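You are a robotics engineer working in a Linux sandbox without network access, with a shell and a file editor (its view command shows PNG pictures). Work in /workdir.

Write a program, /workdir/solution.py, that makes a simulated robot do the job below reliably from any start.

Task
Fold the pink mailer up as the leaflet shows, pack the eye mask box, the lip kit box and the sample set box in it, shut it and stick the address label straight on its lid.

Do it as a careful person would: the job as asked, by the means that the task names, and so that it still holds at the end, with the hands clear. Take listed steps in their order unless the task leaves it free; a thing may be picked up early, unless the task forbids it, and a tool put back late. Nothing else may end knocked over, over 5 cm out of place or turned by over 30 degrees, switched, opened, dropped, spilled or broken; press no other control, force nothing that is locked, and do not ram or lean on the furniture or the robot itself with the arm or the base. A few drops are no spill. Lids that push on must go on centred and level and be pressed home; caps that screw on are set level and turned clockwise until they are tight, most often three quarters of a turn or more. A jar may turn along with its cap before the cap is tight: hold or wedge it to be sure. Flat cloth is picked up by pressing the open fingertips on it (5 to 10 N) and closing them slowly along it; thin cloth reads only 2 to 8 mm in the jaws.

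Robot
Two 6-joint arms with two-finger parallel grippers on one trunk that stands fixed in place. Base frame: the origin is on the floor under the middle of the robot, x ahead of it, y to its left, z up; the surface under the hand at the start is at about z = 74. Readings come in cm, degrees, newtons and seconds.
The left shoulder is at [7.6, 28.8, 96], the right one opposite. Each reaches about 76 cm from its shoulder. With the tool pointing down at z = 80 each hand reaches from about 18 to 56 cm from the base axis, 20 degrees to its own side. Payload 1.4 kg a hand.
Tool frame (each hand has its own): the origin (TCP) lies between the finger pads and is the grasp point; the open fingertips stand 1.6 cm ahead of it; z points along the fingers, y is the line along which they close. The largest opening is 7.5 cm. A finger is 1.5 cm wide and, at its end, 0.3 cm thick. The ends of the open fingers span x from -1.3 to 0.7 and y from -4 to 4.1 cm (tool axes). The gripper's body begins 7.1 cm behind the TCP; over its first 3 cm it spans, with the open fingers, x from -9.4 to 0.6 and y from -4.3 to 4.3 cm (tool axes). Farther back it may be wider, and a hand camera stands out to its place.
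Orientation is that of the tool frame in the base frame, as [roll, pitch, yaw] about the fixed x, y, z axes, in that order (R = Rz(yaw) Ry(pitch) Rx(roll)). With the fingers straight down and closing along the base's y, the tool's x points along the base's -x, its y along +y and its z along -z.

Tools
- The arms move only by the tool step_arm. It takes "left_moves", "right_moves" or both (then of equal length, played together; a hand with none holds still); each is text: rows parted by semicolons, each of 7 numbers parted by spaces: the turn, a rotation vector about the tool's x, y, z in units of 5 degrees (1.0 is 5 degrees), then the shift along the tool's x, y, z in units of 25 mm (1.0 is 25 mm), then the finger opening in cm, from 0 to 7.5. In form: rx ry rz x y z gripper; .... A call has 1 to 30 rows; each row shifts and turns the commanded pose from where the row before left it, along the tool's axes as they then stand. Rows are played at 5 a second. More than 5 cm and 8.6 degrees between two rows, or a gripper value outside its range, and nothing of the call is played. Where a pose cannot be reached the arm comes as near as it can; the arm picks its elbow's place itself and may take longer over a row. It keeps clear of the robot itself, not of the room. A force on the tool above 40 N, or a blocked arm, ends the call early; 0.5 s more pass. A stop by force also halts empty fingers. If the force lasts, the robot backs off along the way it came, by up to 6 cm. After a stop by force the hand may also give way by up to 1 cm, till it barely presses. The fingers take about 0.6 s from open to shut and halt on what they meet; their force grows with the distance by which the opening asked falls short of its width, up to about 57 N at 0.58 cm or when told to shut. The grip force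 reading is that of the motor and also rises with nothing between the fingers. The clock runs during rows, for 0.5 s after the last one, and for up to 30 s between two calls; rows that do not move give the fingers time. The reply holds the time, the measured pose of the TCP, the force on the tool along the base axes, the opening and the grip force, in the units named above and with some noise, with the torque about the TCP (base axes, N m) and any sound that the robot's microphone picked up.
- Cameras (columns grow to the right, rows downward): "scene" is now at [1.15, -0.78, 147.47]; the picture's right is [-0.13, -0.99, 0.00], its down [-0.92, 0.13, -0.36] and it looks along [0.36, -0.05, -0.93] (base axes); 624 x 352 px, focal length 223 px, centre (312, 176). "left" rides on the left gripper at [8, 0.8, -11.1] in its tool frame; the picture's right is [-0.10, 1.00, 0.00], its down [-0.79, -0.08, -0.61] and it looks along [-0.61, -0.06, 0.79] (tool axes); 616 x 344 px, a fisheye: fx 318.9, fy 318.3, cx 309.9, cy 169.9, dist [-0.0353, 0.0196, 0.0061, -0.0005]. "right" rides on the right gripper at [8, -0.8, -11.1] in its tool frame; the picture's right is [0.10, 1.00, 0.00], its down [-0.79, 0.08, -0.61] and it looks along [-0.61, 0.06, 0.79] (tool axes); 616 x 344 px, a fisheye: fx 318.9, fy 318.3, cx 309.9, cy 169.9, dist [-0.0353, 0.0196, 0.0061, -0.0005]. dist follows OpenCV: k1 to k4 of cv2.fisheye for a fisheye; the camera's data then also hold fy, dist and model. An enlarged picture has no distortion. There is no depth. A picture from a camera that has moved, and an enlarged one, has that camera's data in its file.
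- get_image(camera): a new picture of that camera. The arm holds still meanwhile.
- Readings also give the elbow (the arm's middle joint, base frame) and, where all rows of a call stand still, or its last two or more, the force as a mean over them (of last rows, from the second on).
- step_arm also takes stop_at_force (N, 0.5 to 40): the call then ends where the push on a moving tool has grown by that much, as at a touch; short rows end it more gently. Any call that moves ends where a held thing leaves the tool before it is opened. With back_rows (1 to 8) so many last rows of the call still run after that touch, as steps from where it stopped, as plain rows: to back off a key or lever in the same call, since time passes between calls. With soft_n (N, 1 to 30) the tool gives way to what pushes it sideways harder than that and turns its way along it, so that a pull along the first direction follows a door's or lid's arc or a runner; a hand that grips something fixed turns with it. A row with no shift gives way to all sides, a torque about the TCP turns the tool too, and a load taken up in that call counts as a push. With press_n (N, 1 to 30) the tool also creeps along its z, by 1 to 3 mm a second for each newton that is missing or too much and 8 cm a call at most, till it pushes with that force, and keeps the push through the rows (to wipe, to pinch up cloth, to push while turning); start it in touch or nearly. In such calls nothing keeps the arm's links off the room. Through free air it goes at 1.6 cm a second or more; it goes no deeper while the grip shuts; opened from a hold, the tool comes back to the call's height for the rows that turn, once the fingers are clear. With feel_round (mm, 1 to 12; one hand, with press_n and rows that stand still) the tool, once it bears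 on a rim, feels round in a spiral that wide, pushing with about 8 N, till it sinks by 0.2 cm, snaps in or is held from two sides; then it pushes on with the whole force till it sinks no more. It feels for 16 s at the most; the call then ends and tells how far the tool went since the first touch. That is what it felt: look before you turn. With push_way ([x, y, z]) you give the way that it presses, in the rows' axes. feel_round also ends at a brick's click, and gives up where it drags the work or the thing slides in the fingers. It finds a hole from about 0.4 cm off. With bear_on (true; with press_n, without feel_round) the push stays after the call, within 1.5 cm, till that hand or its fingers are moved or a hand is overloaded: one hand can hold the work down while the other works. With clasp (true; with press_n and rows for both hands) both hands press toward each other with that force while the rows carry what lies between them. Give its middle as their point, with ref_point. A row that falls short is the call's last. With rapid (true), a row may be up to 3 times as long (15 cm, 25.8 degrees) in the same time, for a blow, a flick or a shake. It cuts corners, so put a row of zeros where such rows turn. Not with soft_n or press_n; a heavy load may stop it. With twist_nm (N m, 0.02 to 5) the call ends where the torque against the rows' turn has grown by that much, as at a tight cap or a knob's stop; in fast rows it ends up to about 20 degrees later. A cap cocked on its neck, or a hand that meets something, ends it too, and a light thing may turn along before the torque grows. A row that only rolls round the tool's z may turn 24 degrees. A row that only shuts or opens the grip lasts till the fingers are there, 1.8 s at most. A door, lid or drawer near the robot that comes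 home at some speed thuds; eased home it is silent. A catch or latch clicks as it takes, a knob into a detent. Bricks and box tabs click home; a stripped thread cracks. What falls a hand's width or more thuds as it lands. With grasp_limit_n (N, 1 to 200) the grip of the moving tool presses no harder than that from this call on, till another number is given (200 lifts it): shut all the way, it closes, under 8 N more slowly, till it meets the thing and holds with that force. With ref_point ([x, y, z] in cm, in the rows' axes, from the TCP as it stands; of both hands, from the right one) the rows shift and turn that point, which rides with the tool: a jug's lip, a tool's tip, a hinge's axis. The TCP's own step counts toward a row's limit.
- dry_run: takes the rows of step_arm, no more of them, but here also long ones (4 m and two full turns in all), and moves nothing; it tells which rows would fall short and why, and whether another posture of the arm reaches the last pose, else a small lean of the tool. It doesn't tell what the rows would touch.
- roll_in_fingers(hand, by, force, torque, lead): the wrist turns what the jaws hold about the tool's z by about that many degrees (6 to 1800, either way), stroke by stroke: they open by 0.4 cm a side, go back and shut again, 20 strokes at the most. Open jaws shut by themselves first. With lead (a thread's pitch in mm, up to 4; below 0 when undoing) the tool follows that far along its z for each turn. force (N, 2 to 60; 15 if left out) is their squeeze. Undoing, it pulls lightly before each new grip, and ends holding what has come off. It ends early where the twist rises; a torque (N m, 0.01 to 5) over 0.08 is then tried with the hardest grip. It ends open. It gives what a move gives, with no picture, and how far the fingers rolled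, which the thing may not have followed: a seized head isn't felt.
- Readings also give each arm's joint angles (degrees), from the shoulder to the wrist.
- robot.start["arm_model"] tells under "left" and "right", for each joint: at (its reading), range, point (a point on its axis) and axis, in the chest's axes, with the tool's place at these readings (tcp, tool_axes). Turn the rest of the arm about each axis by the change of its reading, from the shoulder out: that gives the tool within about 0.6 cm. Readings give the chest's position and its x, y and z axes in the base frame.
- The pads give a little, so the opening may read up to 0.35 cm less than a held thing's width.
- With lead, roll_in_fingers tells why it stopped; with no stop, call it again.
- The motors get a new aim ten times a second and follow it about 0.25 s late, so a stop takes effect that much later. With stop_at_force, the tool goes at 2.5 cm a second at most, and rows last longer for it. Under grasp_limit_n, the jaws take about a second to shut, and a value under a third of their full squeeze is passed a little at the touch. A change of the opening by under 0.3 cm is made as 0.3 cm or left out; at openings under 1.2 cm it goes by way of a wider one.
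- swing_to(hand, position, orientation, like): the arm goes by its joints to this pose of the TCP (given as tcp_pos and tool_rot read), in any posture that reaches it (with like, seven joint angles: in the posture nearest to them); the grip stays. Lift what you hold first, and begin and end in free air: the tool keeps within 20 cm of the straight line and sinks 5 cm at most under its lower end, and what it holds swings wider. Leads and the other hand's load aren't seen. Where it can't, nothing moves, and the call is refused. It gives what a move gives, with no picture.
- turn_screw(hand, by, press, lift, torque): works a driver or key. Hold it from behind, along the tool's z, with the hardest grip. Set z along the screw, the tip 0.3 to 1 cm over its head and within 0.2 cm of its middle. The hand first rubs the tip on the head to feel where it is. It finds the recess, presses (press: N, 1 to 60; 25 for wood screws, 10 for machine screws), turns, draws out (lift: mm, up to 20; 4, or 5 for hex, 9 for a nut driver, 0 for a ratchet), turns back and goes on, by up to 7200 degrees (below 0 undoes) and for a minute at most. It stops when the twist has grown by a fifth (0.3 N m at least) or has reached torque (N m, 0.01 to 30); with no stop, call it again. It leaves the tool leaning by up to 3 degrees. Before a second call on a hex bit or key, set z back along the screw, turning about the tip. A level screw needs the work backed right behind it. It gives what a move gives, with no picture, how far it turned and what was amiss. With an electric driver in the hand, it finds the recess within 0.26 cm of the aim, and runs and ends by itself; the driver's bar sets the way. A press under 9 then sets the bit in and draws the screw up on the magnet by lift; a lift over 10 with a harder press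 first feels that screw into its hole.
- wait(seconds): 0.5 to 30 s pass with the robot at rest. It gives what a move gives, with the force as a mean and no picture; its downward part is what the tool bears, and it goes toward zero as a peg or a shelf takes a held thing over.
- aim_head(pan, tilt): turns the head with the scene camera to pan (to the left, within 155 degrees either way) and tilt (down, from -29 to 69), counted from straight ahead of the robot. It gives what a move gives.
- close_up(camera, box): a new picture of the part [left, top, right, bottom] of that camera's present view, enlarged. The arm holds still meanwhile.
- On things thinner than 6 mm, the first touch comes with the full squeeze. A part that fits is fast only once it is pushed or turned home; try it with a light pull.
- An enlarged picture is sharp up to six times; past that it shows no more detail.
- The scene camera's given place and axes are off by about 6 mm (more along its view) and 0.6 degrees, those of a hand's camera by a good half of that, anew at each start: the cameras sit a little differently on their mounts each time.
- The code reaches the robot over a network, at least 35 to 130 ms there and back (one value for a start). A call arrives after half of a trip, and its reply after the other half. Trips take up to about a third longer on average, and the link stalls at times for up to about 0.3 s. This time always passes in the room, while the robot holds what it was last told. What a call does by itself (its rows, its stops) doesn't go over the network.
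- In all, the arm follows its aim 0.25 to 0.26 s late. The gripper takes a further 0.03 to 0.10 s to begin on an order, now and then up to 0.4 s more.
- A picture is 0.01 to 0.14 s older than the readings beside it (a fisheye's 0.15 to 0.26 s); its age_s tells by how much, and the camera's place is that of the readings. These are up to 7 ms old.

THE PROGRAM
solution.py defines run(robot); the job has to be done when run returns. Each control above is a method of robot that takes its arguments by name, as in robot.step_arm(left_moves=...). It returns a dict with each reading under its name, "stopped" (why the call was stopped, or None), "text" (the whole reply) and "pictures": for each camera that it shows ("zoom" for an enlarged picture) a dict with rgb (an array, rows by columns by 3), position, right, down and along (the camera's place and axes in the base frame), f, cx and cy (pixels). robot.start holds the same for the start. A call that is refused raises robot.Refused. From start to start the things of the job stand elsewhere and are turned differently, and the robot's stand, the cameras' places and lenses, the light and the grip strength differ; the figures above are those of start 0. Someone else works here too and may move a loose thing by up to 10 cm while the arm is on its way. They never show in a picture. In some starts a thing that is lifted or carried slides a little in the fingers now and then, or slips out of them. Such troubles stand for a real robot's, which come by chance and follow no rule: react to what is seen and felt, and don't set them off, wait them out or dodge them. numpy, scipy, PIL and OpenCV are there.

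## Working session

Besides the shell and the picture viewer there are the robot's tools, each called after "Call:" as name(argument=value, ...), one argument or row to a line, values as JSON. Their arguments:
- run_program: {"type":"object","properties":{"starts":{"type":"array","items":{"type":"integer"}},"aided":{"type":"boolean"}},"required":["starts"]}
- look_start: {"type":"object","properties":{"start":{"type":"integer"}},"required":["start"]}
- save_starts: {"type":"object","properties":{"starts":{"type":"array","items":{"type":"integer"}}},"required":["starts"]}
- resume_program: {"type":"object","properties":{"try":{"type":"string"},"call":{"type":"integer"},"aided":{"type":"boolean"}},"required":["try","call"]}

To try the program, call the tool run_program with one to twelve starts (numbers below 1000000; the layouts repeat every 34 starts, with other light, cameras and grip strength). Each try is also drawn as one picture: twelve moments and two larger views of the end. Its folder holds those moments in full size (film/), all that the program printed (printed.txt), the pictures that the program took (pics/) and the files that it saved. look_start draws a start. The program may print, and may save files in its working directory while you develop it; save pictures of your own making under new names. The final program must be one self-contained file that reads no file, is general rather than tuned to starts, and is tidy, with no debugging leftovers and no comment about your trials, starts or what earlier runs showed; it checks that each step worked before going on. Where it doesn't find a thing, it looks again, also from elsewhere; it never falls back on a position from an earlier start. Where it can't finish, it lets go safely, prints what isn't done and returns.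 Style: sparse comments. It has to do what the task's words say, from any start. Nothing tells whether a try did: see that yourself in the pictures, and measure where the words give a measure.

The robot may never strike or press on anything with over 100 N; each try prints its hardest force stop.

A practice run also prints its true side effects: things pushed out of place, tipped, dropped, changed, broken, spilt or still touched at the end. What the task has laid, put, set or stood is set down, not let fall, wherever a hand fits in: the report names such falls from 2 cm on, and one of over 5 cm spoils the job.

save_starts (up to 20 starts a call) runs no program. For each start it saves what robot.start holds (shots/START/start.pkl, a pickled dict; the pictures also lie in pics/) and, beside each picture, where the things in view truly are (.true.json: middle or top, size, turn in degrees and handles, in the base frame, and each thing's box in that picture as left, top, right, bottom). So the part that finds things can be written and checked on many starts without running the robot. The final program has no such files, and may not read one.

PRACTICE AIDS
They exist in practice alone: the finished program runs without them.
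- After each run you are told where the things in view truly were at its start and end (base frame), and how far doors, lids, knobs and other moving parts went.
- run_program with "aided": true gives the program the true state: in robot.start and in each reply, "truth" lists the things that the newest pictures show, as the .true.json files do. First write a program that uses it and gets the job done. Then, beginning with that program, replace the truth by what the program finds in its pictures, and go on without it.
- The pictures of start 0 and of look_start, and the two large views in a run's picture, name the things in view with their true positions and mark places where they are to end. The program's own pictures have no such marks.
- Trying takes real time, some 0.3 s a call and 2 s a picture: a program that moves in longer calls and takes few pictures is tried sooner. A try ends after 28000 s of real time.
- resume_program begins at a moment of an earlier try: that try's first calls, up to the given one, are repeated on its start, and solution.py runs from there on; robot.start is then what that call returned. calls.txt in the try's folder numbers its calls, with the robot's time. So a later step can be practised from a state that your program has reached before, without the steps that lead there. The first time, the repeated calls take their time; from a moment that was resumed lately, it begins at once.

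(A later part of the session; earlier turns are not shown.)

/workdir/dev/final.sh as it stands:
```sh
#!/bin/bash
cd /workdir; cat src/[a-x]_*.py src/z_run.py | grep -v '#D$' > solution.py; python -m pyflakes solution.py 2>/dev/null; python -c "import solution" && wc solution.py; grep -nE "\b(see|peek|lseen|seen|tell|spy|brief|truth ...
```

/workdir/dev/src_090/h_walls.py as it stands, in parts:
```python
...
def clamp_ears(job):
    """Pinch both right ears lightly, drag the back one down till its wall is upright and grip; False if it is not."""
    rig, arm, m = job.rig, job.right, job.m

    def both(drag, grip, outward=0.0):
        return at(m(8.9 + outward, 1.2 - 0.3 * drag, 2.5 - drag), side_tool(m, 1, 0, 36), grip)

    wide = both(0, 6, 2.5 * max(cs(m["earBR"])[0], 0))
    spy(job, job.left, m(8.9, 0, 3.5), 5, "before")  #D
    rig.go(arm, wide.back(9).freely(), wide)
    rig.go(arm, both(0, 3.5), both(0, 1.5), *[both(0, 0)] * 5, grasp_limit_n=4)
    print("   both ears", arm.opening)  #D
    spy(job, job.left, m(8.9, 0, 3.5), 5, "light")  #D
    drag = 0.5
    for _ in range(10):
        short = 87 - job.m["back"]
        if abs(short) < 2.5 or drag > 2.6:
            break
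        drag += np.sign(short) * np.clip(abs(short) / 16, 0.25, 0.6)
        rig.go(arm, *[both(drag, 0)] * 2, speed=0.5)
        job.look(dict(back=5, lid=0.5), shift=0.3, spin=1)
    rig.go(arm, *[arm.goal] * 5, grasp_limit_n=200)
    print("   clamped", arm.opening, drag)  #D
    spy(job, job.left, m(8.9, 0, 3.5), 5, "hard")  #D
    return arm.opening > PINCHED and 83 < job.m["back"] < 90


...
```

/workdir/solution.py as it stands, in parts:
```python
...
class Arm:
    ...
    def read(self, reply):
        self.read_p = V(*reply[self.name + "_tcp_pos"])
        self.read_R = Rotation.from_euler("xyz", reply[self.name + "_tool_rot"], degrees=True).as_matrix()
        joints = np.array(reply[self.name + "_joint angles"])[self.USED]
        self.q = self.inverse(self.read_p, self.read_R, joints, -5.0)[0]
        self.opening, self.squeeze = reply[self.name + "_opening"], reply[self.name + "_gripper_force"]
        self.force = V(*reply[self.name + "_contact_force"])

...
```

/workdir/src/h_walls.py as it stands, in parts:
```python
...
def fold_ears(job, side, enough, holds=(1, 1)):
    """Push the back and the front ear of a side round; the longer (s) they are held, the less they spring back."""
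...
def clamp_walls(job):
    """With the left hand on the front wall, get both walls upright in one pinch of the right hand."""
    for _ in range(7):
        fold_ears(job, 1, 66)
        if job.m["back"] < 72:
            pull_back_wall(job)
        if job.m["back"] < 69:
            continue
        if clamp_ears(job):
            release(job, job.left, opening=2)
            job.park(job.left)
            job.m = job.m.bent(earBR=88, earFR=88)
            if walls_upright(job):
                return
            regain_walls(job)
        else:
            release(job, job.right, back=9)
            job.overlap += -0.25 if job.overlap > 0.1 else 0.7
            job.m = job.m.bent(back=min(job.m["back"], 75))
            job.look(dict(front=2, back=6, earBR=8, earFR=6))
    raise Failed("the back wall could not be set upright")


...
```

```bash
cd /workdir && cat src/z_run.py src/y_run.py; sed -n 1,400p src/f_job.py
```

```text
def let_go(job):
    """Lower a shut hand till it touches, then open both hands and take them out of the way."""
    trouble = (Failed, job.rig.robot.Refused)
    for arm in (job.left, job.right):
        with suppress(*trouble):
            if arm.grip < PINCHED:
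                job.rig.go(arm, arm.pose.opened(0).moved((TABLE + 1 - arm.tip()[2]) * Z), speed=0.5, stop_at_force=10)
        with suppress(*trouble):
            release(job, arm, opening=min(arm.opening + 2.5, 7.5))
        with suppress(*trouble):
            job.park(arm)


def run(robot):
    job = Job(robot)
    to_do = {
        "fold the mailer": (survey, choose_places, clear_cartons, fetch_blank, crease_back_wall, raise_front_wall,
                            clamp_walls, left_side, right_side),
        "pack the boxes": (pack,),
        "shut the lid": (fold_wings, tuck_in),
        "stick on the label": (stick_label,),
    }
    try:
        for name in list(to_do):
            for step in to_do[name]:
                step(job)
            del to_do[name]
    except (Failed, robot.Refused) as reason:
        let_go(job)
        print(f"Stopped: {reason}. Not done: {', '.join(to_do)}.")
    else:
        print("The mailer is folded, packed, shut and labelled.")
STEPS = [survey, choose_places, clear_cartons, fetch_blank, crease_back_wall, raise_front_wall, clamp_walls, left_side, right_side, pack, fold_wings, tuck_in, stick_label]
class Job:
    """The robot and what it knows of the things on the table."""

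    def __init__(self, robot):
        self.rig = Rig(robot)
        self.rig.obstacles = self.obstacles
        self.left, self.right = self.rig.left, self.rig.right
        self.m = self.table = self.label = None
        self.wall, self.leaflet, self.cartons = [], [], {}
        self.shift, self.left_y, self.overlap = np.zeros(2), 0.0, 0.45

    def fixtures(self):
        return self.wall + self.leaflet + (self.label.blocks if self.label else [])

    def things(self):
        return self.fixtures() + [carton.block for carton in self.cartons.values()]

    def obstacles(self):
        return self.things() + (self.m.blocks() if self.m else [])

    def arm(self, side):
        """The arm on that side of the mailer; +1 is its right."""
        return self.right if side > 0 else self.left

    def place(self, x, y, yaw):
        """The mailer at a working place, shifted clear of the things around."""
        return Mailer.lying(*(self.shift + (x, y)), yaw, self.m.angles)

    def park(self, *arms):
        self.rig.move({arm: [arm.rest] for arm in arms})

    def spread_arms(self):
        self.rig.move({arm: [at(V(4, 58 * arm.side, 98), ori(95 * arm.side)).freely()]
                       for arm in (self.left, self.right)})

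    def views(self, centre, half):
        """Ever new views of a place: enlarged, past the spread arms, with the head turned, and from the hands."""
        rig = self.rig
        yield rig.scene_view(centre, half)
        self.spread_arms()
        yield rig.scene_view(centre, half)
        for pan in (25, -25, 0):
            rig.call("aim_head", pan=pan, tilt=62)
            yield rig.scene_view()
        arm = self.left if centre[1] > 0 else self.right
        for offset in ((0, 0), (-8, 12), (-8, -12)):
            spot = V(min(centre[0], 42), centre[1], TABLE + 26) + (*offset, 0)
            pose = at(spot, ori(bearing(spot - arm.points[0]), 20))
            if arm.rate([pose], self.obstacles()) > 2:
                rig.go(arm, pose.freely(), pose)
                yield rig.hand_view(arm)

    def find(self, name, finder, centre, half, enough=0.6):
        for view in self.views(centre, half):
            thing, score = finder(view)
            print("   find", name, round(score, 2))  #D
            if score > enough:
                return thing
        raise Failed(f"the {name} was not found")

    def look(self, free=None, arm=None, shift=1.0, spin=3.0, lift=0.0, half=32):
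        """Fit the mailer and its free creases {name: spread} to new pictures; returns how far it has strayed."""
        known, middle = self.m, self.m.rim().mean(0)
        views = [self.rig.scene_view(middle, half)] + ([self.rig.hand_view(arm)] if arm else [])
        fit = fit_creases(views, known, shift, spin, free or {}, lift)
        if fit.share < 0.45:
            views[0] = self.rig.scene_view(middle, 45)
            other = fit_creases(views, Silhouette(views[0], known).best_place(known), 1.5, 4.0, free or {}, lift)
            fit = other if other.count > 1.25 * fit.count else fit
        self.m = fit.mailer
        seen(self, views, fit, known, free)  #D
        return np.linalg.norm(self.m.centre - known.centre) + abs(wrap(self.m.yaw - known.yaw)) / 6


def map_room(job, view):
    job.table = table = find_table(view)
    job.wall = [Block(table.centre + V(table.half[0] + 5, 0, 30), np.eye(3), V(5, 100, 40))]
    leaflet, share = find_leaflet(view, table)
    if share > 0.5:
        foot = leaflet.centre - 13.3 * Z + 2 * unit(leaflet.R[:, 1] * (1, 1, 0))
        job.leaflet = [leaflet, Block(foot, rz(bearing(leaflet.R[:, 0])), V(21, 9.7, 0.5))]


def calibration_views(job, arm):
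    """Pictures of the flat blank from several postures of the arm."""
    m, views = job.m, []
    spots = sorted((m(u, v) for u, v in ((0, 0), (0, 6), (0, 12), (0, 18), (10, 0), (-10, 0))),
                   key=lambda p: np.linalg.norm(p[:2] - (45, 0)))
    for heading, tilt, roll, height in ((15, 10, 0, 15), (75, 12, 0, 10), (45, 30, 55, 9)):
        R = ori(-arm.side * heading, tilt, -arm.side * roll)
        sight = R @ unit(V(-7.4, 0, 12.7))
        poses = (at(p + sight * height / sight[2], R, 7.5) for p in spots)
        pose = next((pose for pose in poses if arm.rate([pose], job.things(), arm.other.aim) > 0.5), None)
        if pose:
            job.rig.go(arm, pose.freely(), pose)
            views.append(job.rig.hand_view(arm))
    job.park(arm)
    return views


def recast(job, view):
    """Correct the places that were found before the scene camera was calibrated."""
    things = [job.label, *job.cartons.values()]
    pixels = [view.px(thing.centre) for thing in things]
    view.place()
    job.label, *cartons = (thing._replace(centre=view.on_level(px, thing.centre[2]))
                           for thing, px in zip(things, pixels))
    job.cartons = {carton.name: carton for carton in cartons}
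    map_room(job, view)


def survey(job):
    """Find everything on the table and calibrate the arms and the cameras against the flat blank."""
    rig = job.rig
    job.spread_arms()
    rig.call("aim_head", pan=0, tilt=62)
    whole = rig.scene_view()
    map_room(job, whole)
    job.label = job.find("address label", find_label, V(34, 42, TABLE + Label.HEIGHT), 42)
    for name in Carton.KINDS:
        locate_carton(job, name)
    job.m = job.find("mailer", find_blank, V(40, 5, TABLE), 60)
    for _ in range(3):
        job.look(shift=1.5, spin=4.0, half=42)
        views = [rig.scene_view(), rig.scene_view(job.m(0, 7), 42)]
        priors = {None: (np.zeros(6), np.diag(rig.HEAD_SPREAD ** -2.0))}
        for arm in (job.right, job.left):
            own = calibration_views(job, arm)
            priors[arm] = calibrate_camera(arm, own)
            views += own
        # All pictures must show the blank at one place.
        if job.look(half=42) < 0.6:
            fit = fit_mailer(views, job.m, priors=priors)
            print("   calibrated", round(fit.share, 2), len(views), job.left.error[:6], job.right.error[:6])  #D
            if fit.share > 0.4:
                job.m = fit.mailer
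                recast(job, whole)
                return
        rig.head_error, job.left.error, job.right.error = np.zeros(6), *np.zeros((2, len(Arm.SPREAD)))
        job.spread_arms()
    raise Failed("the cameras do not agree on the mailer's place")
```

```bash
cd /workdir && python - <<'P'
p='src/h_walls.py'; s=open(p).read()
old='''    for _ in range(7):
        fold_ears(job, 1, 66)
        if job.m["back"] < 72:
'''
new='''    for _ in range(10):
        fold_ears(job, 1, 66)
        if job.m["back"] < 76.5:
'''
assert s.count(old)==1
open(p,'w').write(s.replace(old,new))
P
dev/final.sh; awk 'length>120' solution.py; diff solution.py dev/final_132.py; grep -n '#' solution.py; grep -n 'print(\|open(' solution.py
```

```text
  2483  14826 115897 solution.py
1902c1902
<     for _ in range(10):
---
>     for _ in range(7):
1904c1904
<         if job.m["back"] < 76.5:
---
>         if job.m["back"] < 72:
134:    # joint zeros, mount of the arm, mount of the camera (degrees, cm)
142:    # The spheres round the hand that the robot keeps off its own body, y in openings; the last one is the camera.
258:        # The force reading runs wild where the elbow is all but shut.
440:        # A stop sets the commands of both hands to their readings.
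574:# The blank in flat coordinates: u along the floor, v towards the lid, z up from the table.
591:    # name: parent, point on the crease, its axis, outline
998:    # size; colour as log red and log blue over green, beyond the table's; tolerance; least brightness
1031:    # The sides show too: a ray meets the carton if it does so at any depth.
1118:        # The trunk may hide the label's near end.
1137:        # Closing wipes out the print.
1329:        # All pictures must show the blank at one place.
1341:# Places on the flat blank's edge with their outward normals, and the mean lever of its friction on the table.
1359:    # A fingertip that points the way it goes sticks on the table.
1650:        # Easing off lets the fingertip sink to the table again, so that it bears on the whole edge of the card.
1883:    # The first touch on thin card is often harder than asked for.
2481:        print(f"Stopped: {reason}. Not done: {', '.join(to_do)}.")
2483:        print("The mailer is folded, packed, shut and labelled.")
```

Call:
run_program(
  starts=[206,207,208,209,210,211,212,213,214,215,216,217],
)

```text
start 206: the program ran to its end; ended at 630 s after 289 calls; force stops 0; side effects: none; picture: runs/137_start206/film.png
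truly, at the start (base frame, cm): pink mailer middle [37.9, -0.3, 74.1], turned -75.0 degrees; eye mask box middle [31.5, -22.7, 74.8], turned -128.0 degrees; pink mailer inside top [38.3, -0.2, 74.3], turned -75.0 degrees; lip kit box middle [46.1, -30.5, 74.8], turned -76.0 degrees; sample set box middle [66.7, -17.3, 74.8], turned 161.0 degrees; address label middle [47.1, 41.1, 81.5], turned -82.0 degrees; pink mailer left front ear middle [26.3, 8.7, 74.1], turned to -0.0 degrees (shut 90.0, open 0.0); pink mailer right front ear middle [32.2, -13.8, 74.1], turned to -0.0 degrees (shut 90.0, open 0.0); pink mailer left outer wall middle [34.7, 11.8, 74.1], turned to -0.0 degrees (shut 90.0, open 0.0); pink mailer left wall top middle [33.8, 15.1, 74.1], turned to 0.0 degrees (shut 90.0, open 0.0); pink mailer front wall middle [29.2, -2.6, 74.1], turned to 0.0 degrees (shut 90.0, open 0.0); pink mailer left inner wall middle [33.0, 18.5, 74.1], turned to 0.0 degrees (shut 90.0, open 0.0); pink mailer right outer wall middle [41.1, -12.4, 74.1], turned to -0.0 degrees (shut 90.0, open 0.0); pink mailer right wall top middle [42.0, -15.8, 74.1], turned to 0.0 degrees (shut 90.0, open 0.0); pink mailer right inner wall middle [42.8, -19.1, 74.1], turned to 0.0 degrees (shut 90.0, open 0.0); pink mailer left back ear middle [43.6, 13.2, 74.1], turned to 0.0 degrees (shut 90.0, open 0.0)
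truly, at the end (base frame, cm): address label middle [42.3, 4.4, 80.4], turned -80.0 degrees; label feeder middle [50.6, 41.6, 77.7], turned -82.0 degrees; pink mailer left wall top middle [40.2, 15.0, 80.5], turned to 81.2 degrees (shut 90.0, open 0.0); pink mailer left front ear middle [36.9, 14.4, 77.2], turned to 89.5 degrees (shut 90.0, open 0.0); pink mailer left outer wall middle [40.1, 15.3, 77.3], turned to 89.6 degrees (shut 90.0, open 0.0); pink mailer left inner wall middle [40.3, 14.6, 77.5], turned to 98.1 degrees (shut 90.0, open 0.0); pink mailer left lid wing middle [40.5, 13.7, 77.9], turned to 103.1 degrees (shut 90.0, open 0.0)
truly, parts that move: pink mailer left front ear turns from 90 (shut) to 0 (open) degrees: -0 at the start, -0 to 159.9 on the way, 89.5 at the end; pink mailer right front ear turns from 90 (shut) to 0 (open) degrees: -0 at the start, -0 to 172 on the way, 89.5 at the end; pink mailer left outer wall turns from 90 (shut) to 0 (open) degrees: -0 at the start, -0 to 90.5 on the way, 89.6 at the end; pink mailer left wall top turns from 90 (shut) to 0 (open) degrees: 0 at the start, 0 to 90.9 on the way, 81.2 at the end; pink mailer front wall turns from 90 (shut) to 0 (open) degrees: 0 at the start, 0 to 90.4 on the way, 89.3 at the end; pink mailer left inner wall turns from 90 (shut) to 0 (open) degrees: 0 at the start, 0 to 111.1 on the way, 98.1 at the end; pink mailer right outer wall turns from 90 (shut) to 0 (open) degrees: -0 at the start, -4.3 to 90.4 on the way, 89.6 at the end; pink mailer right wall top turns from 90 (shut) to 0 (open) degrees: 0 at the start, 0 to 99.3 on the way, 80.8 at the end
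The mailer is folded, packed, shut and labelled.

start 207: the program ran to its end; ended at 679 s after 303 calls; force stops 0; side effects: none; picture: runs/137_start207/film.png
truly, at the start (base frame, cm): pink mailer middle [41.5, 2.6, 74.1], turned 124.0 degrees; eye mask box middle [24.2, -31.2, 74.8], turned 8.0 degrees; pink mailer inside top [41.2, 2.4, 74.3], turned 124.0 degrees; lip kit box middle [45.0, -27.3, 74.8], turned -180.0 degrees; sample set box middle [55.2, -24.7, 74.8], turned -53.0 degrees; address label middle [29.7, 32.4, 81.5], turned -87.0 degrees; label feeder middle [33.3, 32.7, 77.7], turned -87.0 degrees; mailer leaflet middle [58.4, 41.2, 87.3], turned -90.0 degrees; pink mailer right inner wall middle [30.8, 18.8, 74.1], turned to 0.0 degrees (shut 90.0, open 0.0); pink mailer right front ear middle [42.5, 17.2, 74.1], turned to -0.0 degrees (shut 90.0, open 0.0); pink mailer right wall top middle [32.7, 16.0, 74.1], turned to 0.0 degrees (shut 90.0, open 0.0); pink mailer right outer wall middle [34.6, 13.1, 74.1], turned to -0.0 degrees (shut 90.0, open 0.0); pink mailer left lid wing middle [32.3, -16.1, 74.1], turned to 0.0 degrees (shut 90.0, open 0.0)
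truly, at the end (base frame, cm): pink mailer middle [43.7, 6.4, 74.1], turned -81.0 degrees; address label middle [44.4, 5.3, 80.4], turned -79.0 degrees; label feeder middle [33.2, 32.7, 77.7], turned -87.0 degrees; mailer leaflet middle [58.4, 41.2, 87.3], turned -90.0 degrees; pink mailer left wall top middle [42.2, 15.3, 80.5], turned to 84.0 degrees (shut 90.0, open 0.0); pink mailer left front ear middle [38.9, 14.8, 77.2], turned to 89.7 degrees (shut 90.0, open 0.0); pink mailer left outer wall middle [42.1, 15.7, 77.3], turned to 89.6 degrees (shut 90.0, open 0.0); pink mailer left inner wall middle [42.3, 15.0, 77.4], turned to 95.3 degrees (shut 90.0, open 0.0); pink mailer left lid wing middle [42.5, 14.0, 77.9], turned to 103.1 degrees (shut 90.0, open 0.0)
truly, parts that move: pink mailer right inner wall turns from 90 (shut) to 0 (open) degrees: 0 at the start, 0 to 107.3 on the way, 98.6 at the end; pink mailer right front ear turns from 90 (shut) to 0 (open) degrees: -0 at the start, -0 to 172 on the way, 89.5 at the end; pink mailer right wall top turns from 90 (shut) to 0 (open) degrees: 0 at the start, 0 to 99 on the way, 80.7 at the end; pink mailer right outer wall turns from 90 (shut) to 0 (open) degrees: -0 at the start, -4.3 to 90.4 on the way, 89.6 at the end; pink mailer left lid wing turns from 90 (shut) to 0 (open) degrees: 0 at the start, -1.3 to 172 on the way, 103.1 at the end; pink mailer back wall turns from 90 (shut) to 0 (open) degrees: -0 at the start, -1.2 to 137.5 on the way, 91 at the end; pink mailer lid turns from 90 (shut) to 0 (open) degrees: -0 at the start, -1.9 to 91.4 on the way, 91.3 at the end; pink mailer right back ear turns from 90 (shut) to 0 (open) degrees: 0 at the start, -0.8 to 155.7 on the way, 89.5 at the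 end
The mailer is folded, packed, shut and labelled.

start 208: the program ran to its end; ended at 677 s after 306 calls; force stops 0; side effects: none; picture: runs/137_start208/film.png
truly, at the start (base frame, cm): pink mailer middle [36.7, -5.0, 74.1], turned -91.0 degrees; eye mask box middle [46.0, -43.1, 74.8], turned -52.0 degrees; pink mailer inside top [37.1, -5.0, 74.3], turned -91.0 degrees; lip kit box middle [29.1, -38.5, 74.8], turned -45.0 degrees; sample set box middle [51.3, -26.3, 74.8], turned 76.0 degrees; address label middle [39.3, 32.5, 81.5], turned -111.0 degrees; pink mailer left front ear middle [27.9, 6.8, 74.1], turned to -0.0 degrees (shut 90.0, open 0.0); pink mailer front wall middle [27.6, -4.9, 74.1], turned to 0.0 degrees (shut 90.0, open 0.0); pink mailer left outer wall middle [36.9, 7.5, 74.1], turned to -0.0 degrees (shut 90.0, open 0.0); pink mailer left wall top middle [36.9, 11.0, 74.1], turned to 0.0 degrees (shut 90.0, open 0.0); pink mailer right inner wall middle [36.3, -24.4, 74.1], turned to 0.0 degrees (shut 90.0, open 0.0); pink mailer right wall top middle [36.4, -21.0, 74.1], turned to 0.0 degrees (shut 90.0, open 0.0); pink mailer left inner wall middle [37.0, 14.4, 74.1], turned to 0.0 degrees (shut 90.0, open 0.0); pink mailer right front ear middle [27.5, -16.5, 74.1], turned to -0.0 degrees (shut 90.0, open 0.0); pink mailer right outer wall middle [36.4, -17.5, 74.1], turned to -0.0 degrees (shut 90.0, open 0.0); pink mailer left back ear middle [45.8, 6.4, 74.1], turned to 0.0 degrees (shut 90.0, open 0.0)
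truly, at the end (base frame, cm): pink mailer middle [44.0, 6.9, 74.1], turned -81.0 degrees; address label middle [44.2, 5.1, 80.4], turned -81.0 degrees; label feeder middle [42.6, 31.2, 77.7], turned -111.0 degrees; pink mailer left wall top middle [42.5, 15.8, 80.5], turned to 83.1 degrees (shut 90.0, open 0.0); pink mailer left front ear middle [39.2, 15.2, 77.2], turned to 89.5 degrees (shut 90.0, open 0.0); pink mailer left outer wall middle [42.4, 16.1, 77.3], turned to 89.6 degrees (shut 90.0, open 0.0); pink mailer left inner wall middle [42.6, 15.4, 77.4], turned to 96.2 degrees (shut 90.0, open 0.0); pink mailer left lid wing middle [42.8, 14.5, 77.9], turned to 103.1 degrees (shut 90.0, open 0.0); mailer leaflet middle [63.4, 36.2, 87.3], turned -90.0 degrees
truly, parts that move: pink mailer left front ear turns from 90 (shut) to 0 (open) degrees: -0 at the start, -0 to 151.6 on the way, 89.5 at the end; pink mailer front wall turns from 90 (shut) to 0 (open) degrees: 0 at the start, 0 to 90.2 on the way, 89.3 at the end; pink mailer left outer wall turns from 90 (shut) to 0 (open) degrees: -0 at the start, -0 to 90.4 on the way, 89.6 at the end; pink mailer left wall top turns from 90 (shut) to 0 (open) degrees: 0 at the start, 0 to 98.3 on the way, 83.1 at the end; pink mailer right inner wall turns from 90 (shut) to 0 (open) degrees: 0 at the start, 0 to 105.9 on the way, 96.6 at the end; pink mailer right wall top turns from 90 (shut) to 0 (open) degrees: 0 at the start, 0 to 98.8 on the way, 82.7 at the end; pink mailer left inner wall turns from 90 (shut) to 0 (open) degrees: 0 at the start, 0 to 110.7 on the way, 96.2 at the end; pink mailer right front ear turns from 90 (shut) to 0 (open) degrees: -0 at the start, -0 to 172 on the way, 89.5 at the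 end
The mailer is folded, packed, shut and labelled.

start 209: the program ran to its end; ended at 660 s after 296 calls; force stops 0; side effects: none; picture: runs/137_start209/film.png
truly, at the start (base frame, cm): pink mailer middle [33.0, -2.2, 74.1], turned -109.0 degrees; eye mask box middle [24.2, -36.3, 74.8], turned 22.0 degrees; pink mailer inside top [33.3, -2.3, 74.3], turned -109.0 degrees; lip kit box middle [36.4, -29.7, 74.8], turned -155.0 degrees; sample set box middle [53.1, -34.4, 74.8], turned -57.0 degrees; address label middle [30.9, 36.2, 81.5], turned -103.0 degrees; pink mailer front wall middle [24.4, 0.7, 74.1], turned to 0.0 degrees (shut 90.0, open 0.0); pink mailer left front ear middle [28.2, 11.7, 74.1], turned to -0.0 degrees (shut 90.0, open 0.0); pink mailer left outer wall middle [37.0, 9.7, 74.1], turned to -0.0 degrees (shut 90.0, open 0.0); pink mailer right front ear middle [20.8, -10.3, 74.1], turned to -0.0 degrees (shut 90.0, open 0.0); pink mailer back wall middle [41.5, -5.1, 74.1], turned to -0.0 degrees (shut 90.0, open 0.0); pink mailer right outer wall middle [29.0, -14.0, 74.1], turned to -0.0 degrees (shut 90.0, open 0.0); pink mailer left wall top middle [38.1, 13.0, 74.1], turned to 0.0 degrees (shut 90.0, open 0.0); pink mailer left back ear middle [45.1, 6.0, 74.1], turned to 0.0 degrees (shut 90.0, open 0.0); pink mailer right wall top middle [27.8, -17.3, 74.1], turned to 0.0 degrees (shut 90.0, open 0.0); pink mailer left inner wall middle [39.2, 16.2, 74.1], turned to 0.0 degrees (shut 90.0, open 0.0)
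truly, at the end (base frame, cm): pink mailer middle [42.9, -2.7, 74.1], turned -97.0 degrees; address label middle [42.5, -4.7, 80.4], turned -96.0 degrees; label feeder middle [34.3, 35.3, 77.7], turned -103.0 degrees; mailer leaflet middle [58.7, 33.2, 87.3], turned -88.0 degrees; pink mailer right wall top middle [41.8, -11.6, 80.5], turned to 81.5 degrees (shut 90.0, open 0.0); pink mailer right front ear middle [38.5, -11.2, 77.2], turned to 89.5 degrees (shut 90.0, open 0.0); pink mailer right outer wall middle [41.7, -11.9, 77.3], turned to 89.6 degrees (shut 90.0, open 0.0); pink mailer right inner wall middle [41.8, -11.2, 77.5], turned to 97.8 degrees (shut 90.0, open 0.0); pink mailer right lid wing middle [42.0, -10.3, 77.9], turned to 103.0 degrees (shut 90.0, open 0.0)
truly, parts that move: pink mailer front wall turns from 90 (shut) to 0 (open) degrees: 0 at the start, 0 to 89.5 on the way, 89.4 at the end; pink mailer left front ear turns from 90 (shut) to 0 (open) degrees: -0 at the start, -0 to 154.1 on the way, 89.6 at the end; pink mailer left outer wall turns from 90 (shut) to 0 (open) degrees: -0 at the start, -0 to 90.4 on the way, 89.6 at the end; pink mailer right front ear turns from 90 (shut) to 0 (open) degrees: -0 at the start, -0 to 172 on the way, 89.5 at the end; pink mailer back wall turns from 90 (shut) to 0 (open) degrees: -0 at the start, -0.6 to 137.6 on the way, 91 at the end; pink mailer right outer wall turns from 90 (shut) to 0 (open) degrees: -0 at the start, -0 to 90.4 on the way, 89.6 at the end; pink mailer left wall top turns from 90 (shut) to 0 (open) degrees: 0 at the start, 0 to 97.6 on the way, 84 at the end; pink mailer left back ear turns from 90 (shut) to 0 (open) degrees: 0 at the start, 0 to 166.7 on the way, 89.9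 at the end
The mailer is folded, packed, shut and labelled.

start 210: the program ran to its end; ended at 642 s after 295 calls; force stops 0; side effects: none; picture: runs/137_start210/film.png
truly, at the start (base frame, cm): pink mailer middle [23.9, 6.4, 74.1], turned -94.0 degrees; eye mask box middle [40.1, -33.2, 74.8], turned -136.0 degrees; pink mailer inside top [24.3, 6.4, 74.3], turned -94.0 degrees; lip kit box middle [24.3, -38.7, 74.8], turned -130.0 degrees; sample set box middle [33.4, -16.1, 74.8], turned 48.0 degrees; address label middle [30.5, 43.0, 81.5], turned -116.0 degrees; pink mailer back wall middle [32.9, 5.8, 74.1], turned to -0.0 degrees (shut 90.0, open 0.0); pink mailer front wall middle [14.9, 7.1, 74.1], turned to -0.0 degrees (shut 90.0, open 0.0); pink mailer right outer wall middle [23.0, -6.0, 74.1], turned to -0.0 degrees (shut 90.0, open 0.0); pink mailer right back ear middle [32.0, -5.8, 74.1], turned to 0.0 degrees (shut 90.0, open 0.0); pink mailer left outer wall middle [24.7, 18.9, 74.1], turned to -0.0 degrees (shut 90.0, open 0.0); pink mailer left back ear middle [33.6, 17.4, 74.1], turned to 0.0 degrees (shut 90.0, open 0.0); pink mailer right inner wall middle [22.5, -12.9, 74.1], turned to 0.0 degrees (shut 90.0, open 0.0); pink mailer lid middle [41.8, 5.2, 74.1], turned to -0.0 degrees (shut 90.0, open 0.0); pink mailer right lid wing middle [41.1, -5.3, 74.1], turned to 0.0 degrees (shut 90.0, open 0.0); pink mailer right wall top middle [22.8, -9.5, 74.1], turned to 0.0 degrees (shut 90.0, open 0.0)
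truly, at the end (base frame, cm): pink mailer middle [42.9, -1.6, 74.1], turned -109.0 degrees; address label middle [42.3, -3.6, 80.4], turned -108.0 degrees; label feeder middle [33.7, 41.5, 77.7], turned -116.0 degrees; mailer leaflet middle [58.2, 40.3, 87.3], turned -90.0 degrees; pink mailer right wall top middle [40.0, -10.1, 80.5], turned to 81.5 degrees (shut 90.0, open 0.0); pink mailer right outer wall middle [39.9, -10.5, 77.3], turned to 89.6 degrees (shut 90.0, open 0.0); pink mailer right front ear middle [36.9, -9.1, 77.2], turned to 89.5 degrees (shut 90.0, open 0.0); pink mailer right inner wall middle [40.1, -9.8, 77.5], turned to 97.7 degrees (shut 90.0, open 0.0); pink mailer right lid wing middle [40.5, -8.9, 77.9], turned to 103.1 degrees (shut 90.0, open 0.0)
truly, parts that move: pink mailer back wall turns from 90 (shut) to 0 (open) degrees: -0 at the start, -1.3 to 137 on the way, 91 at the end; pink mailer front wall turns from 90 (shut) to 0 (open) degrees: -0 at the start, -0 to 89.4 on the way, 89.3 at the end; pink mailer right outer wall turns from 90 (shut) to 0 (open) degrees: -0 at the start, -0 to 90.4 on the way, 89.6 at the end; pink mailer right back ear turns from 90 (shut) to 0 (open) degrees: 0 at the start, -0.8 to 153.1 on the way, 89.5 at the end; pink mailer left outer wall turns from 90 (shut) to 0 (open) degrees: -0 at the start, -0 to 90.5 on the way, 89.6 at the end; pink mailer left back ear turns from 90 (shut) to 0 (open) degrees: 0 at the start, -1.2 to 167.8 on the way, 89.5 at the end; pink mailer right inner wall turns from 90 (shut) to 0 (open) degrees: 0 at the start, 0 to 103.8 on the way, 97.7 at the end; pink mailer lid turns from 90 (shut) to 0 (open) degrees: -0 at the start, -3.7 to 91.4 on the way, 91.3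 at the end
The mailer is folded, packed, shut and labelled.

start 211: the program ran to its end; ended at 628 s after 288 calls; force stops 0; side effects: none; picture: runs/137_start211/film.png
truly, at the start (base frame, cm): pink mailer middle [31.3, 10.9, 74.1], turned -86.0 degrees; eye mask box middle [51.9, -9.0, 74.8], turned -11.0 degrees; pink mailer inside top [31.7, 10.9, 74.3], turned -86.0 degrees; lip kit box middle [30.5, -30.5, 74.8], turned -5.0 degrees; sample set box middle [45.9, -24.3, 74.8], turned -78.0 degrees; address label middle [39.5, 49.3, 81.5], turned -55.0 degrees; pink mailer left outer wall middle [30.4, 23.3, 74.1], turned to -0.0 degrees (shut 90.0, open 0.0); pink mailer left front ear middle [21.6, 21.8, 74.1], turned to -0.0 degrees (shut 90.0, open 0.0); pink mailer front wall middle [22.3, 10.2, 74.1], turned to 0.0 degrees (shut 90.0, open 0.0); pink mailer left wall top middle [30.2, 26.8, 74.1], turned to 0.0 degrees (shut 90.0, open 0.0); pink mailer left back ear middle [39.4, 23.1, 74.1], turned to 0.0 degrees (shut 90.0, open 0.0); pink mailer back wall middle [40.3, 11.5, 74.1], turned to -0.0 degrees (shut 90.0, open 0.0); pink mailer left inner wall middle [29.9, 30.2, 74.1], turned to 0.0 degrees (shut 90.0, open 0.0); pink mailer right outer wall middle [32.1, -1.6, 74.1], turned to -0.0 degrees (shut 90.0, open 0.0); pink mailer right front ear middle [23.2, -1.4, 74.1], turned to -0.0 degrees (shut 90.0, open 0.0); pink mailer left lid wing middle [48.5, 22.6, 74.1], turned to 0.0 degrees (shut 90.0, open 0.0)
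truly, at the end (base frame, cm): pink mailer middle [44.0, 6.7, 74.1], turned -83.0 degrees; address label middle [44.2, 4.4, 80.4], turned -82.0 degrees; label feeder middle [42.4, 51.3, 77.7], turned -55.0 degrees; pink mailer left wall top middle [42.8, 15.6, 80.5], turned to 84.3 degrees (shut 90.0, open 0.0); pink mailer left outer wall middle [42.7, 16.0, 77.3], turned to 89.6 degrees (shut 90.0, open 0.0); pink mailer left inner wall middle [42.8, 15.3, 77.4], turned to 95.0 degrees (shut 90.0, open 0.0); pink mailer left lid wing middle [43.1, 14.3, 77.9], turned to 103.1 degrees (shut 90.0, open 0.0); mailer leaflet middle [62.8, 52.1, 87.3], turned -89.0 degrees
truly, parts that move: pink mailer left outer wall turns from 90 (shut) to 0 (open) degrees: -0 at the start, -0 to 90.4 on the way, 89.6 at the end; pink mailer left front ear turns from 90 (shut) to 0 (open) degrees: -0 at the start, -0 to 160.6 on the way, 89.5 at the end; pink mailer front wall turns from 90 (shut) to 0 (open) degrees: 0 at the start, 0 to 89.5 on the way, 89.4 at the end; pink mailer left wall top turns from 90 (shut) to 0 (open) degrees: 0 at the start, 0 to 99.2 on the way, 84.3 at the end; pink mailer left back ear turns from 90 (shut) to 0 (open) degrees: 0 at the start, -1.1 to 148.5 on the way, 89.5 at the end; pink mailer back wall turns from 90 (shut) to 0 (open) degrees: -0 at the start, -1.2 to 137.2 on the way, 90.8 at the end; pink mailer left inner wall turns from 90 (shut) to 0 (open) degrees: 0 at the start, 0 to 108.5 on the way, 95 at the end; pink mailer right outer wall turns from 90 (shut) to 0 (open) degrees: -0 at the start, -3.7 to 90.4 on the way, 89.6 at the end
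The mailer is folded, packed, shut and labelled.

start 212: the program ran to its end; ended at 702 s after 312 calls; force stops 0; side effects: none; picture: runs/137_start212/film.png
truly, at the start (base frame, cm): pink mailer middle [46.8, -4.7, 74.1], turned -7.0 degrees; eye mask box middle [30.7, -37.2, 74.8], turned -133.0 degrees; pink mailer inside top [46.9, -4.3, 74.3], turned -7.0 degrees; lip kit box middle [44.8, -32.1, 74.8], turned 125.0 degrees; sample set box middle [34.8, -22.2, 74.8], turned 162.0 degrees; address label middle [37.2, 43.9, 81.5], turned -91.0 degrees; pink mailer left inner wall middle [27.6, -2.4, 74.1], turned to 0.0 degrees (shut 90.0, open 0.0); pink mailer left wall top middle [31.0, -2.8, 74.1], turned to 0.0 degrees (shut 90.0, open 0.0); pink mailer left back ear middle [36.3, 5.5, 74.1], turned to 0.0 degrees (shut 90.0, open 0.0); pink mailer left outer wall middle [34.4, -3.2, 74.1], turned to -0.0 degrees (shut 90.0, open 0.0); pink mailer left lid wing middle [38.5, 14.4, 74.1], turned to 0.0 degrees (shut 90.0, open 0.0); pink mailer left front ear middle [34.3, -12.2, 74.1], turned to -0.0 degrees (shut 90.0, open 0.0); pink mailer front wall middle [45.8, -13.6, 74.1], turned to 0.0 degrees (shut 90.0, open 0.0); pink mailer back wall middle [47.9, 4.3, 74.1], turned to -0.0 degrees (shut 90.0, open 0.0); pink mailer lid middle [48.9, 13.2, 74.1], turned to -0.0 degrees (shut 90.0, open 0.0); pink mailer right front ear middle [57.4, -14.9, 74.1], turned to -0.0 degrees (shut 90.0, open 0.0)
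truly, at the end (base frame, cm): pink mailer middle [47.7, -0.3, 74.1], turned -98.0 degrees; address label middle [47.6, -2.1, 80.4], turned -98.0 degrees; label feeder middle [40.7, 43.8, 77.7], turned -91.0 degrees; mailer leaflet middle [62.2, 46.7, 87.3], turned -88.0 degrees; pink mailer right wall top middle [46.4, -9.2, 80.5], turned to 81.2 degrees (shut 90.0, open 0.0)
truly, parts that move: pink mailer left inner wall turns from 90 (shut) to 0 (open) degrees: 0 at the start, 0 to 108.7 on the way, 93.8 at the end; pink mailer left wall top turns from 90 (shut) to 0 (open) degrees: 0 at the start, 0 to 98.8 on the way, 85.5 at the end; pink mailer left back ear turns from 90 (shut) to 0 (open) degrees: 0 at the start, -1 to 162.6 on the way, 89.6 at the end; pink mailer left outer wall turns from 90 (shut) to 0 (open) degrees: -0 at the start, -0 to 90.4 on the way, 89.6 at the end; pink mailer left lid wing turns from 90 (shut) to 0 (open) degrees: 0 at the start, -1.3 to 172 on the way, 102.9 at the end; pink mailer left front ear turns from 90 (shut) to 0 (open) degrees: -0 at the start, -0 to 165.1 on the way, 89.6 at the end; pink mailer front wall turns from 90 (shut) to 0 (open) degrees: 0 at the start, 0 to 89.5 on the way, 89.4 at the end; pink mailer back wall turns from 90 (shut) to 0 (open) degrees: -0 at the start, -1 to 137.3 on the way, 90.9 at the end
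The mailer is folded, packed, shut and labelled.

start 213: the program ran to its end; ended at 635 s after 282 calls; force stops 0; side effects: none; picture: runs/137_start213/film.png
truly, at the start (base frame, cm): pink mailer middle [43.9, 5.1, 74.1], turned -77.0 degrees; eye mask box middle [36.2, -18.3, 74.8], turned 75.0 degrees; pink mailer inside top [44.3, 5.2, 74.3], turned -77.0 degrees; lip kit box middle [49.4, -34.8, 74.8], turned 86.0 degrees; sample set box middle [58.5, -29.7, 74.8], turned 117.0 degrees; address label middle [43.5, 49.9, 81.5], turned -95.0 degrees; pink mailer left front ear middle [32.6, 14.5, 74.1], turned to -0.0 degrees (shut 90.0, open 0.0); pink mailer left outer wall middle [41.1, 17.3, 74.1], turned to -0.0 degrees (shut 90.0, open 0.0); pink mailer front wall middle [35.1, 3.1, 74.1], turned to 0.0 degrees (shut 90.0, open 0.0); pink mailer left wall top middle [40.4, 20.7, 74.1], turned to 0.0 degrees (shut 90.0, open 0.0); pink mailer left inner wall middle [39.6, 24.0, 74.1], turned to 0.0 degrees (shut 90.0, open 0.0); pink mailer right front ear middle [37.7, -8.2, 74.1], turned to -0.0 degrees (shut 90.0, open 0.0); pink mailer left back ear middle [50.0, 18.4, 74.1], turned to 0.0 degrees (shut 90.0, open 0.0); pink mailer right outer wall middle [46.6, -7.1, 74.1], turned to -0.0 degrees (shut 90.0, open 0.0); pink mailer right wall top middle [47.4, -10.5, 74.1], turned to 0.0 degrees (shut 90.0, open 0.0); pink mailer right inner wall middle [48.1, -13.9, 74.1], turned to 0.0 degrees (shut 90.0, open 0.0)
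truly, at the end (base frame, cm): pink mailer middle [46.4, 0.6, 74.1], turned -96.0 degrees; address label middle [46.0, -1.0, 80.4], turned -96.0 degrees; label feeder middle [47.0, 49.5, 77.7], turned -95.0 degrees
truly, parts that move: pink mailer left front ear turns from 90 (shut) to 0 (open) degrees: -0 at the start, -0 to 169 on the way, 89.9 at the end; pink mailer left outer wall turns from 90 (shut) to 0 (open) degrees: -0 at the start, -0 to 90.6 on the way, 89.6 at the end; pink mailer front wall turns from 90 (shut) to 0 (open) degrees: 0 at the start, 0 to 89.5 on the way, 89.4 at the end; pink mailer left wall top turns from 90 (shut) to 0 (open) degrees: 0 at the start, 0 to 94.5 on the way, 82.9 at the end; pink mailer left inner wall turns from 90 (shut) to 0 (open) degrees: 0 at the start, 0 to 107.4 on the way, 96.4 at the end; pink mailer right front ear turns from 90 (shut) to 0 (open) degrees: -0 at the start, -0 to 172 on the way, 89.6 at the end; pink mailer left back ear turns from 90 (shut) to 0 (open) degrees: 0 at the start, 0 to 166.9 on the way, 90 at the end; pink mailer right outer wall turns from 90 (shut) to 0 (open) degrees: -0 at the start, -0.1 to 90.4 on the way, 89.6 at the end
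The mailer is folded, packed, shut and labelled.

start 214: the program ran to its end; ended at 647 s after 303 calls; force stops 0; side effects: none; picture: runs/137_start214/film.png
truly, at the start (base frame, cm): pink mailer middle [34.0, 19.6, 74.1], turned -98.0 degrees; eye mask box middle [31.1, -13.4, 74.8], turned 109.0 degrees; pink mailer inside top [34.4, 19.6, 74.3], turned -98.0 degrees; lip kit box middle [32.4, -26.3, 74.8], turned -60.0 degrees; sample set box middle [54.7, -2.1, 74.8], turned 85.0 degrees; address label middle [34.7, 56.2, 81.5], turned -57.0 degrees; pink mailer right inner wall middle [31.1, 0.4, 74.1], turned to 0.0 degrees (shut 90.0, open 0.0); pink mailer right wall top middle [31.6, 3.8, 74.1], turned to 0.0 degrees (shut 90.0, open 0.0); pink mailer right outer wall middle [32.1, 7.2, 74.1], turned to -0.0 degrees (shut 90.0, open 0.0); pink mailer right front ear middle [23.4, 9.4, 74.1], turned to -0.0 degrees (shut 90.0, open 0.0); pink mailer front wall middle [25.1, 20.9, 74.1], turned to -0.0 degrees (shut 90.0, open 0.0); pink mailer left outer wall middle [35.8, 32.0, 74.1], turned to -0.0 degrees (shut 90.0, open 0.0); pink mailer back wall middle [42.9, 18.3, 74.1], turned to -0.0 degrees (shut 90.0, open 0.0); pink mailer left front ear middle [26.9, 32.4, 74.1], turned to -0.0 degrees (shut 90.0, open 0.0); pink mailer right back ear middle [41.1, 6.8, 74.1], turned to 0.0 degrees (shut 90.0, open 0.0); pink mailer left wall top middle [36.3, 35.4, 74.1], turned to 0.0 degrees (shut 90.0, open 0.0)
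truly, at the end (base frame, cm): pink mailer middle [43.0, 6.4, 74.1], turned -81.0 degrees; address label middle [43.3, 4.4, 80.4], turned -81.0 degrees; label feeder middle [37.7, 58.1, 77.7], turned -57.0 degrees; pink mailer left wall top middle [41.5, 15.3, 80.5], turned to 81.7 degrees (shut 90.0, open 0.0); pink mailer left front ear middle [38.3, 14.7, 77.2], turned to 89.6 degrees (shut 90.0, open 0.0); pink mailer left outer wall middle [41.5, 15.6, 77.3], turned to 89.6 degrees (shut 90.0, open 0.0); pink mailer left inner wall middle [41.6, 14.9, 77.4], turned to 97.6 degrees (shut 90.0, open 0.0); pink mailer left lid wing middle [41.8, 13.9, 77.9], turned to 103.1 degrees (shut 90.0, open 0.0); mailer leaflet middle [63.2, 56.1, 87.3], turned -86.0 degrees
truly, parts that move: pink mailer right inner wall turns from 90 (shut) to 0 (open) degrees: 0 at the start, 0 to 99.3 on the way, 97.9 at the end; pink mailer right wall top turns from 90 (shut) to 0 (open) degrees: 0 at the start, 0 to 99.4 on the way, 81.4 at the end; pink mailer right outer wall turns from 90 (shut) to 0 (open) degrees: -0 at the start, -1.7 to 90.5 on the way, 89.6 at the end; pink mailer right front ear turns from 90 (shut) to 0 (open) degrees: -0 at the start, -0 to 172 on the way, 89.5 at the end; pink mailer front wall turns from 90 (shut) to 0 (open) degrees: -0 at the start, -0 to 90.1 on the way, 89.4 at the end; pink mailer left outer wall turns from 90 (shut) to 0 (open) degrees: -0 at the start, -0 to 90.5 on the way, 89.6 at the end; pink mailer back wall turns from 90 (shut) to 0 (open) degrees: -0 at the start, -0.4 to 137.9 on the way, 91 at the end; pink mailer left front ear turns from 90 (shut) to 0 (open) degrees: -0 at the start, -0 to 168.6 on the way, 89.6 at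 the end
The mailer is folded, packed, shut and labelled.

start 215: the program ran to its end; ended at 655 s after 292 calls; force stops 0; side effects: none; picture: runs/137_start215/film.png
truly, at the start (base frame, cm): pink mailer middle [31.9, 8.5, 74.1], turned -102.0 degrees; eye mask box middle [34.5, -26.3, 74.8], turned 163.0 degrees; pink mailer inside top [32.3, 8.5, 74.3], turned -102.0 degrees; lip kit box middle [38.7, -14.8, 74.8], turned -117.0 degrees; sample set box middle [58.4, -19.6, 74.8], turned -55.0 degrees; address label middle [25.1, 46.1, 81.5], turned -114.0 degrees; pink mailer left outer wall middle [34.5, 20.8, 74.1], turned to -0.0 degrees (shut 90.0, open 0.0); pink mailer left wall top middle [35.3, 24.2, 74.1], turned to 0.0 degrees (shut 90.0, open 0.0); pink mailer left inner wall middle [36.0, 27.5, 74.1], turned to 0.0 degrees (shut 90.0, open 0.0); pink mailer left back ear middle [43.1, 18.0, 74.1], turned to 0.0 degrees (shut 90.0, open 0.0); pink mailer left front ear middle [25.6, 21.8, 74.1], turned to -0.0 degrees (shut 90.0, open 0.0); pink mailer back wall middle [40.8, 6.6, 74.1], turned to -0.0 degrees (shut 90.0, open 0.0); pink mailer front wall middle [23.1, 10.4, 74.1], turned to 0.0 degrees (shut 90.0, open 0.0); pink mailer left lid wing middle [51.7, 15.1, 74.1], turned to 0.0 degrees (shut 90.0, open 0.0); pink mailer lid middle [49.5, 4.8, 74.1], turned to -0.0 degrees (shut 90.0, open 0.0); label feeder middle [28.4, 44.6, 77.7], turned -114.0 degrees
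truly, at the end (base frame, cm): pink mailer middle [46.4, -0.6, 74.1], turned -98.0 degrees; address label middle [45.9, -2.3, 80.4], turned -98.0 degrees; label feeder middle [28.4, 44.6, 77.7], turned -114.0 degrees; mailer leaflet middle [56.1, 46.1, 87.3], turned -93.0 degrees; pink mailer right wall top middle [45.1, -9.5, 80.5], turned to 81.0 degrees (shut 90.0, open 0.0)
truly, parts that move: pink mailer left outer wall turns from 90 (shut) to 0 (open) degrees: -0 at the start, -0 to 90.4 on the way, 90.4 at the end; pink mailer left wall top turns from 90 (shut) to 0 (open) degrees: 0 at the start, 0 to 94.5 on the way, 81.3 at the end; pink mailer left inner wall turns from 90 (shut) to 0 (open) degrees: 0 at the start, 0 to 106.5 on the way, 98 at the end; pink mailer left back ear turns from 90 (shut) to 0 (open) degrees: 0 at the start, -0.6 to 165.5 on the way, 90.7 at the end; pink mailer left front ear turns from 90 (shut) to 0 (open) degrees: -0 at the start, -0 to 155.1 on the way, 90.5 at the end; pink mailer back wall turns from 90 (shut) to 0 (open) degrees: -0 at the start, -1.1 to 137.7 on the way, 90.8 at the end; pink mailer front wall turns from 90 (shut) to 0 (open) degrees: 0 at the start, 0 to 89.9 on the way, 89.4 at the end; pink mailer left lid wing turns from 90 (shut) to 0 (open) degrees: 0 at the start, -1.3 to 172 on the way, 102.9 at the end
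The mailer is folded, packed, shut and labelled.

start 216: the program ran to its end; ended at 718 s after 341 calls; force stops 0; side effects: none; picture: runs/137_start216/film.png
truly, at the start (base frame, cm): pink mailer middle [38.6, 5.5, 74.1], turned -127.0 degrees; eye mask box middle [31.8, -35.0, 74.8], turned -57.0 degrees; pink mailer inside top [38.9, 5.2, 74.3], turned -127.0 degrees; lip kit box middle [45.5, -26.2, 74.8], turned 126.0 degrees; sample set box middle [32.3, -23.3, 74.8], turned -89.0 degrees; address label middle [23.9, 45.1, 81.5], turned -78.0 degrees; label feeder middle [27.3, 45.8, 77.7], turned -78.0 degrees; mailer leaflet middle [53.8, 51.1, 87.3], turned -88.0 degrees; pink mailer left front ear middle [38.5, 20.1, 74.1], turned to -0.0 degrees (shut 90.0, open 0.0); pink mailer left inner wall middle [50.3, 21.0, 74.1], turned to 0.0 degrees (shut 90.0, open 0.0); pink mailer left wall top middle [48.2, 18.2, 74.1], turned to 0.0 degrees (shut 90.0, open 0.0); pink mailer left outer wall middle [46.1, 15.5, 74.1], turned to -0.0 degrees (shut 90.0, open 0.0); pink mailer front wall middle [31.4, 10.9, 74.1], turned to 0.0 degrees (shut 90.0, open 0.0)
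truly, at the end (base frame, cm): pink mailer middle [47.1, 0.6, 74.1], turned -97.0 degrees; address label middle [46.7, -1.4, 80.4], turned -97.0 degrees; label feeder middle [27.3, 45.0, 77.7], turned -80.0 degrees; mailer leaflet middle [53.8, 51.1, 87.3], turned -88.0 degrees; pink mailer right wall top middle [46.0, -8.4, 80.5], turned to 85.4 degrees (shut 90.0, open 0.0)
truly, parts that move: pink mailer left front ear turns from 90 (shut) to 0 (open) degrees: -0 at the start, -0 to 166.3 on the way, 90.3 at the end; pink mailer left inner wall turns from 90 (shut) to 0 (open) degrees: 0 at the start, 0 to 109.6 on the way, 97.6 at the end; pink mailer left wall top turns from 90 (shut) to 0 (open) degrees: 0 at the start, 0 to 98.4 on the way, 81.7 at the end; pink mailer left outer wall turns from 90 (shut) to 0 (open) degrees: -0 at the start, -0 to 90.6 on the way, 90.4 at the end; pink mailer front wall turns from 90 (shut) to 0 (open) degrees: 0 at the start, 0 to 89.5 on the way, 89.4 at the end; pink mailer right outer wall turns from 90 (shut) to 0 (open) degrees: -0 at the start, -0.4 to 90.4 on the way, 89.6 at the end; pink mailer right wall top turns from 90 (shut) to 0 (open) degrees: 0 at the start, 0 to 98.6 on the way, 85.4 at the end; pink mailer right front ear turns from 90 (shut) to 0 (open) degrees: -0 at the start, -0 to 172 on the way, 89.7 at the end
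The mailer is folded, packed, shut and labelled.

start 217: the program ran to its end; ended at 653 s after 297 calls; force stops 0; side effects: none; picture: runs/137_start217/film.png
truly, at the start (base frame, cm): pink mailer middle [41.2, 1.5, 74.1], turned -96.0 degrees; eye mask box middle [37.9, -34.9, 74.8], turned 92.0 degrees; pink mailer inside top [41.6, 1.4, 74.3], turned -96.0 degrees; lip kit box middle [46.6, -30.1, 74.8], turned 76.0 degrees; sample set box middle [55.6, -30.7, 74.8], turned -32.0 degrees; address label middle [40.5, 35.6, 81.5], turned -91.0 degrees; pink mailer front wall middle [32.2, 2.4, 74.1], turned to 0.0 degrees (shut 90.0, open 0.0); pink mailer left front ear middle [33.5, 14.0, 74.1], turned to -0.0 degrees (shut 90.0, open 0.0); pink mailer left outer wall middle [42.5, 13.9, 74.1], turned to -0.0 degrees (shut 90.0, open 0.0); pink mailer right front ear middle [31.1, -9.1, 74.1], turned to -0.0 degrees (shut 90.0, open 0.0); pink mailer left wall top middle [42.9, 17.4, 74.1], turned to 0.0 degrees (shut 90.0, open 0.0); pink mailer left inner wall middle [43.2, 20.8, 74.1], turned to 0.0 degrees (shut 90.0, open 0.0); pink mailer right outer wall middle [39.8, -11.0, 74.1], turned to -0.0 degrees (shut 90.0, open 0.0); pink mailer back wall middle [50.2, 0.5, 74.1], turned to -0.0 degrees (shut 90.0, open 0.0); pink mailer left back ear middle [51.3, 12.1, 74.1], turned to 0.0 degrees (shut 90.0, open 0.0); pink mailer right wall top middle [39.5, -14.4, 74.1], turned to 0.0 degrees (shut 90.0, open 0.0)
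truly, at the end (base frame, cm): pink mailer middle [43.3, 6.3, 74.1], turned -83.0 degrees; address label middle [43.3, 4.6, 80.4], turned -84.0 degrees; label feeder middle [44.1, 35.5, 77.7], turned -91.0 degrees; pink mailer left wall top middle [42.3, 15.2, 80.5], turned to 82.1 degrees (shut 90.0, open 0.0); pink mailer left outer wall middle [42.2, 15.5, 77.3], turned to 89.6 degrees (shut 90.0, open 0.0); pink mailer left inner wall middle [42.3, 14.8, 77.4], turned to 97.2 degrees (shut 90.0, open 0.0); pink mailer left lid wing middle [42.5, 13.9, 77.9], turned to 103.1 degrees (shut 90.0, open 0.0); mailer leaflet middle [62.1, 40.4, 87.3], turned -89.0 degrees
truly, parts that move: pink mailer front wall turns from 90 (shut) to 0 (open) degrees: 0 at the start, 0 to 90 on the way, 89.4 at the end; pink mailer left front ear turns from 90 (shut) to 0 (open) degrees: -0 at the start, -0 to 154.9 on the way, 89.5 at the end; pink mailer left outer wall turns from 90 (shut) to 0 (open) degrees: -0 at the start, -0 to 90.4 on the way, 89.6 at the end; pink mailer right front ear turns from 90 (shut) to 0 (open) degrees: -0 at the start, -0 to 172 on the way, 89.5 at the end; pink mailer left wall top turns from 90 (shut) to 0 (open) degrees: 0 at the start, 0 to 88.6 on the way, 82.1 at the end; pink mailer left inner wall turns from 90 (shut) to 0 (open) degrees: 0 at the start, 0 to 111.4 on the way, 97.2 at the end; pink mailer right outer wall turns from 90 (shut) to 0 (open) degrees: -0 at the start, -1.7 to 90.4 on the way, 89.6 at the end; pink mailer back wall turns from 90 (shut) to 0 (open) degrees: -0 at the start, -1.1 to 137.5 on the way, 90.9 at the end
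The mailer is folded, packed, shut and labelled.
```

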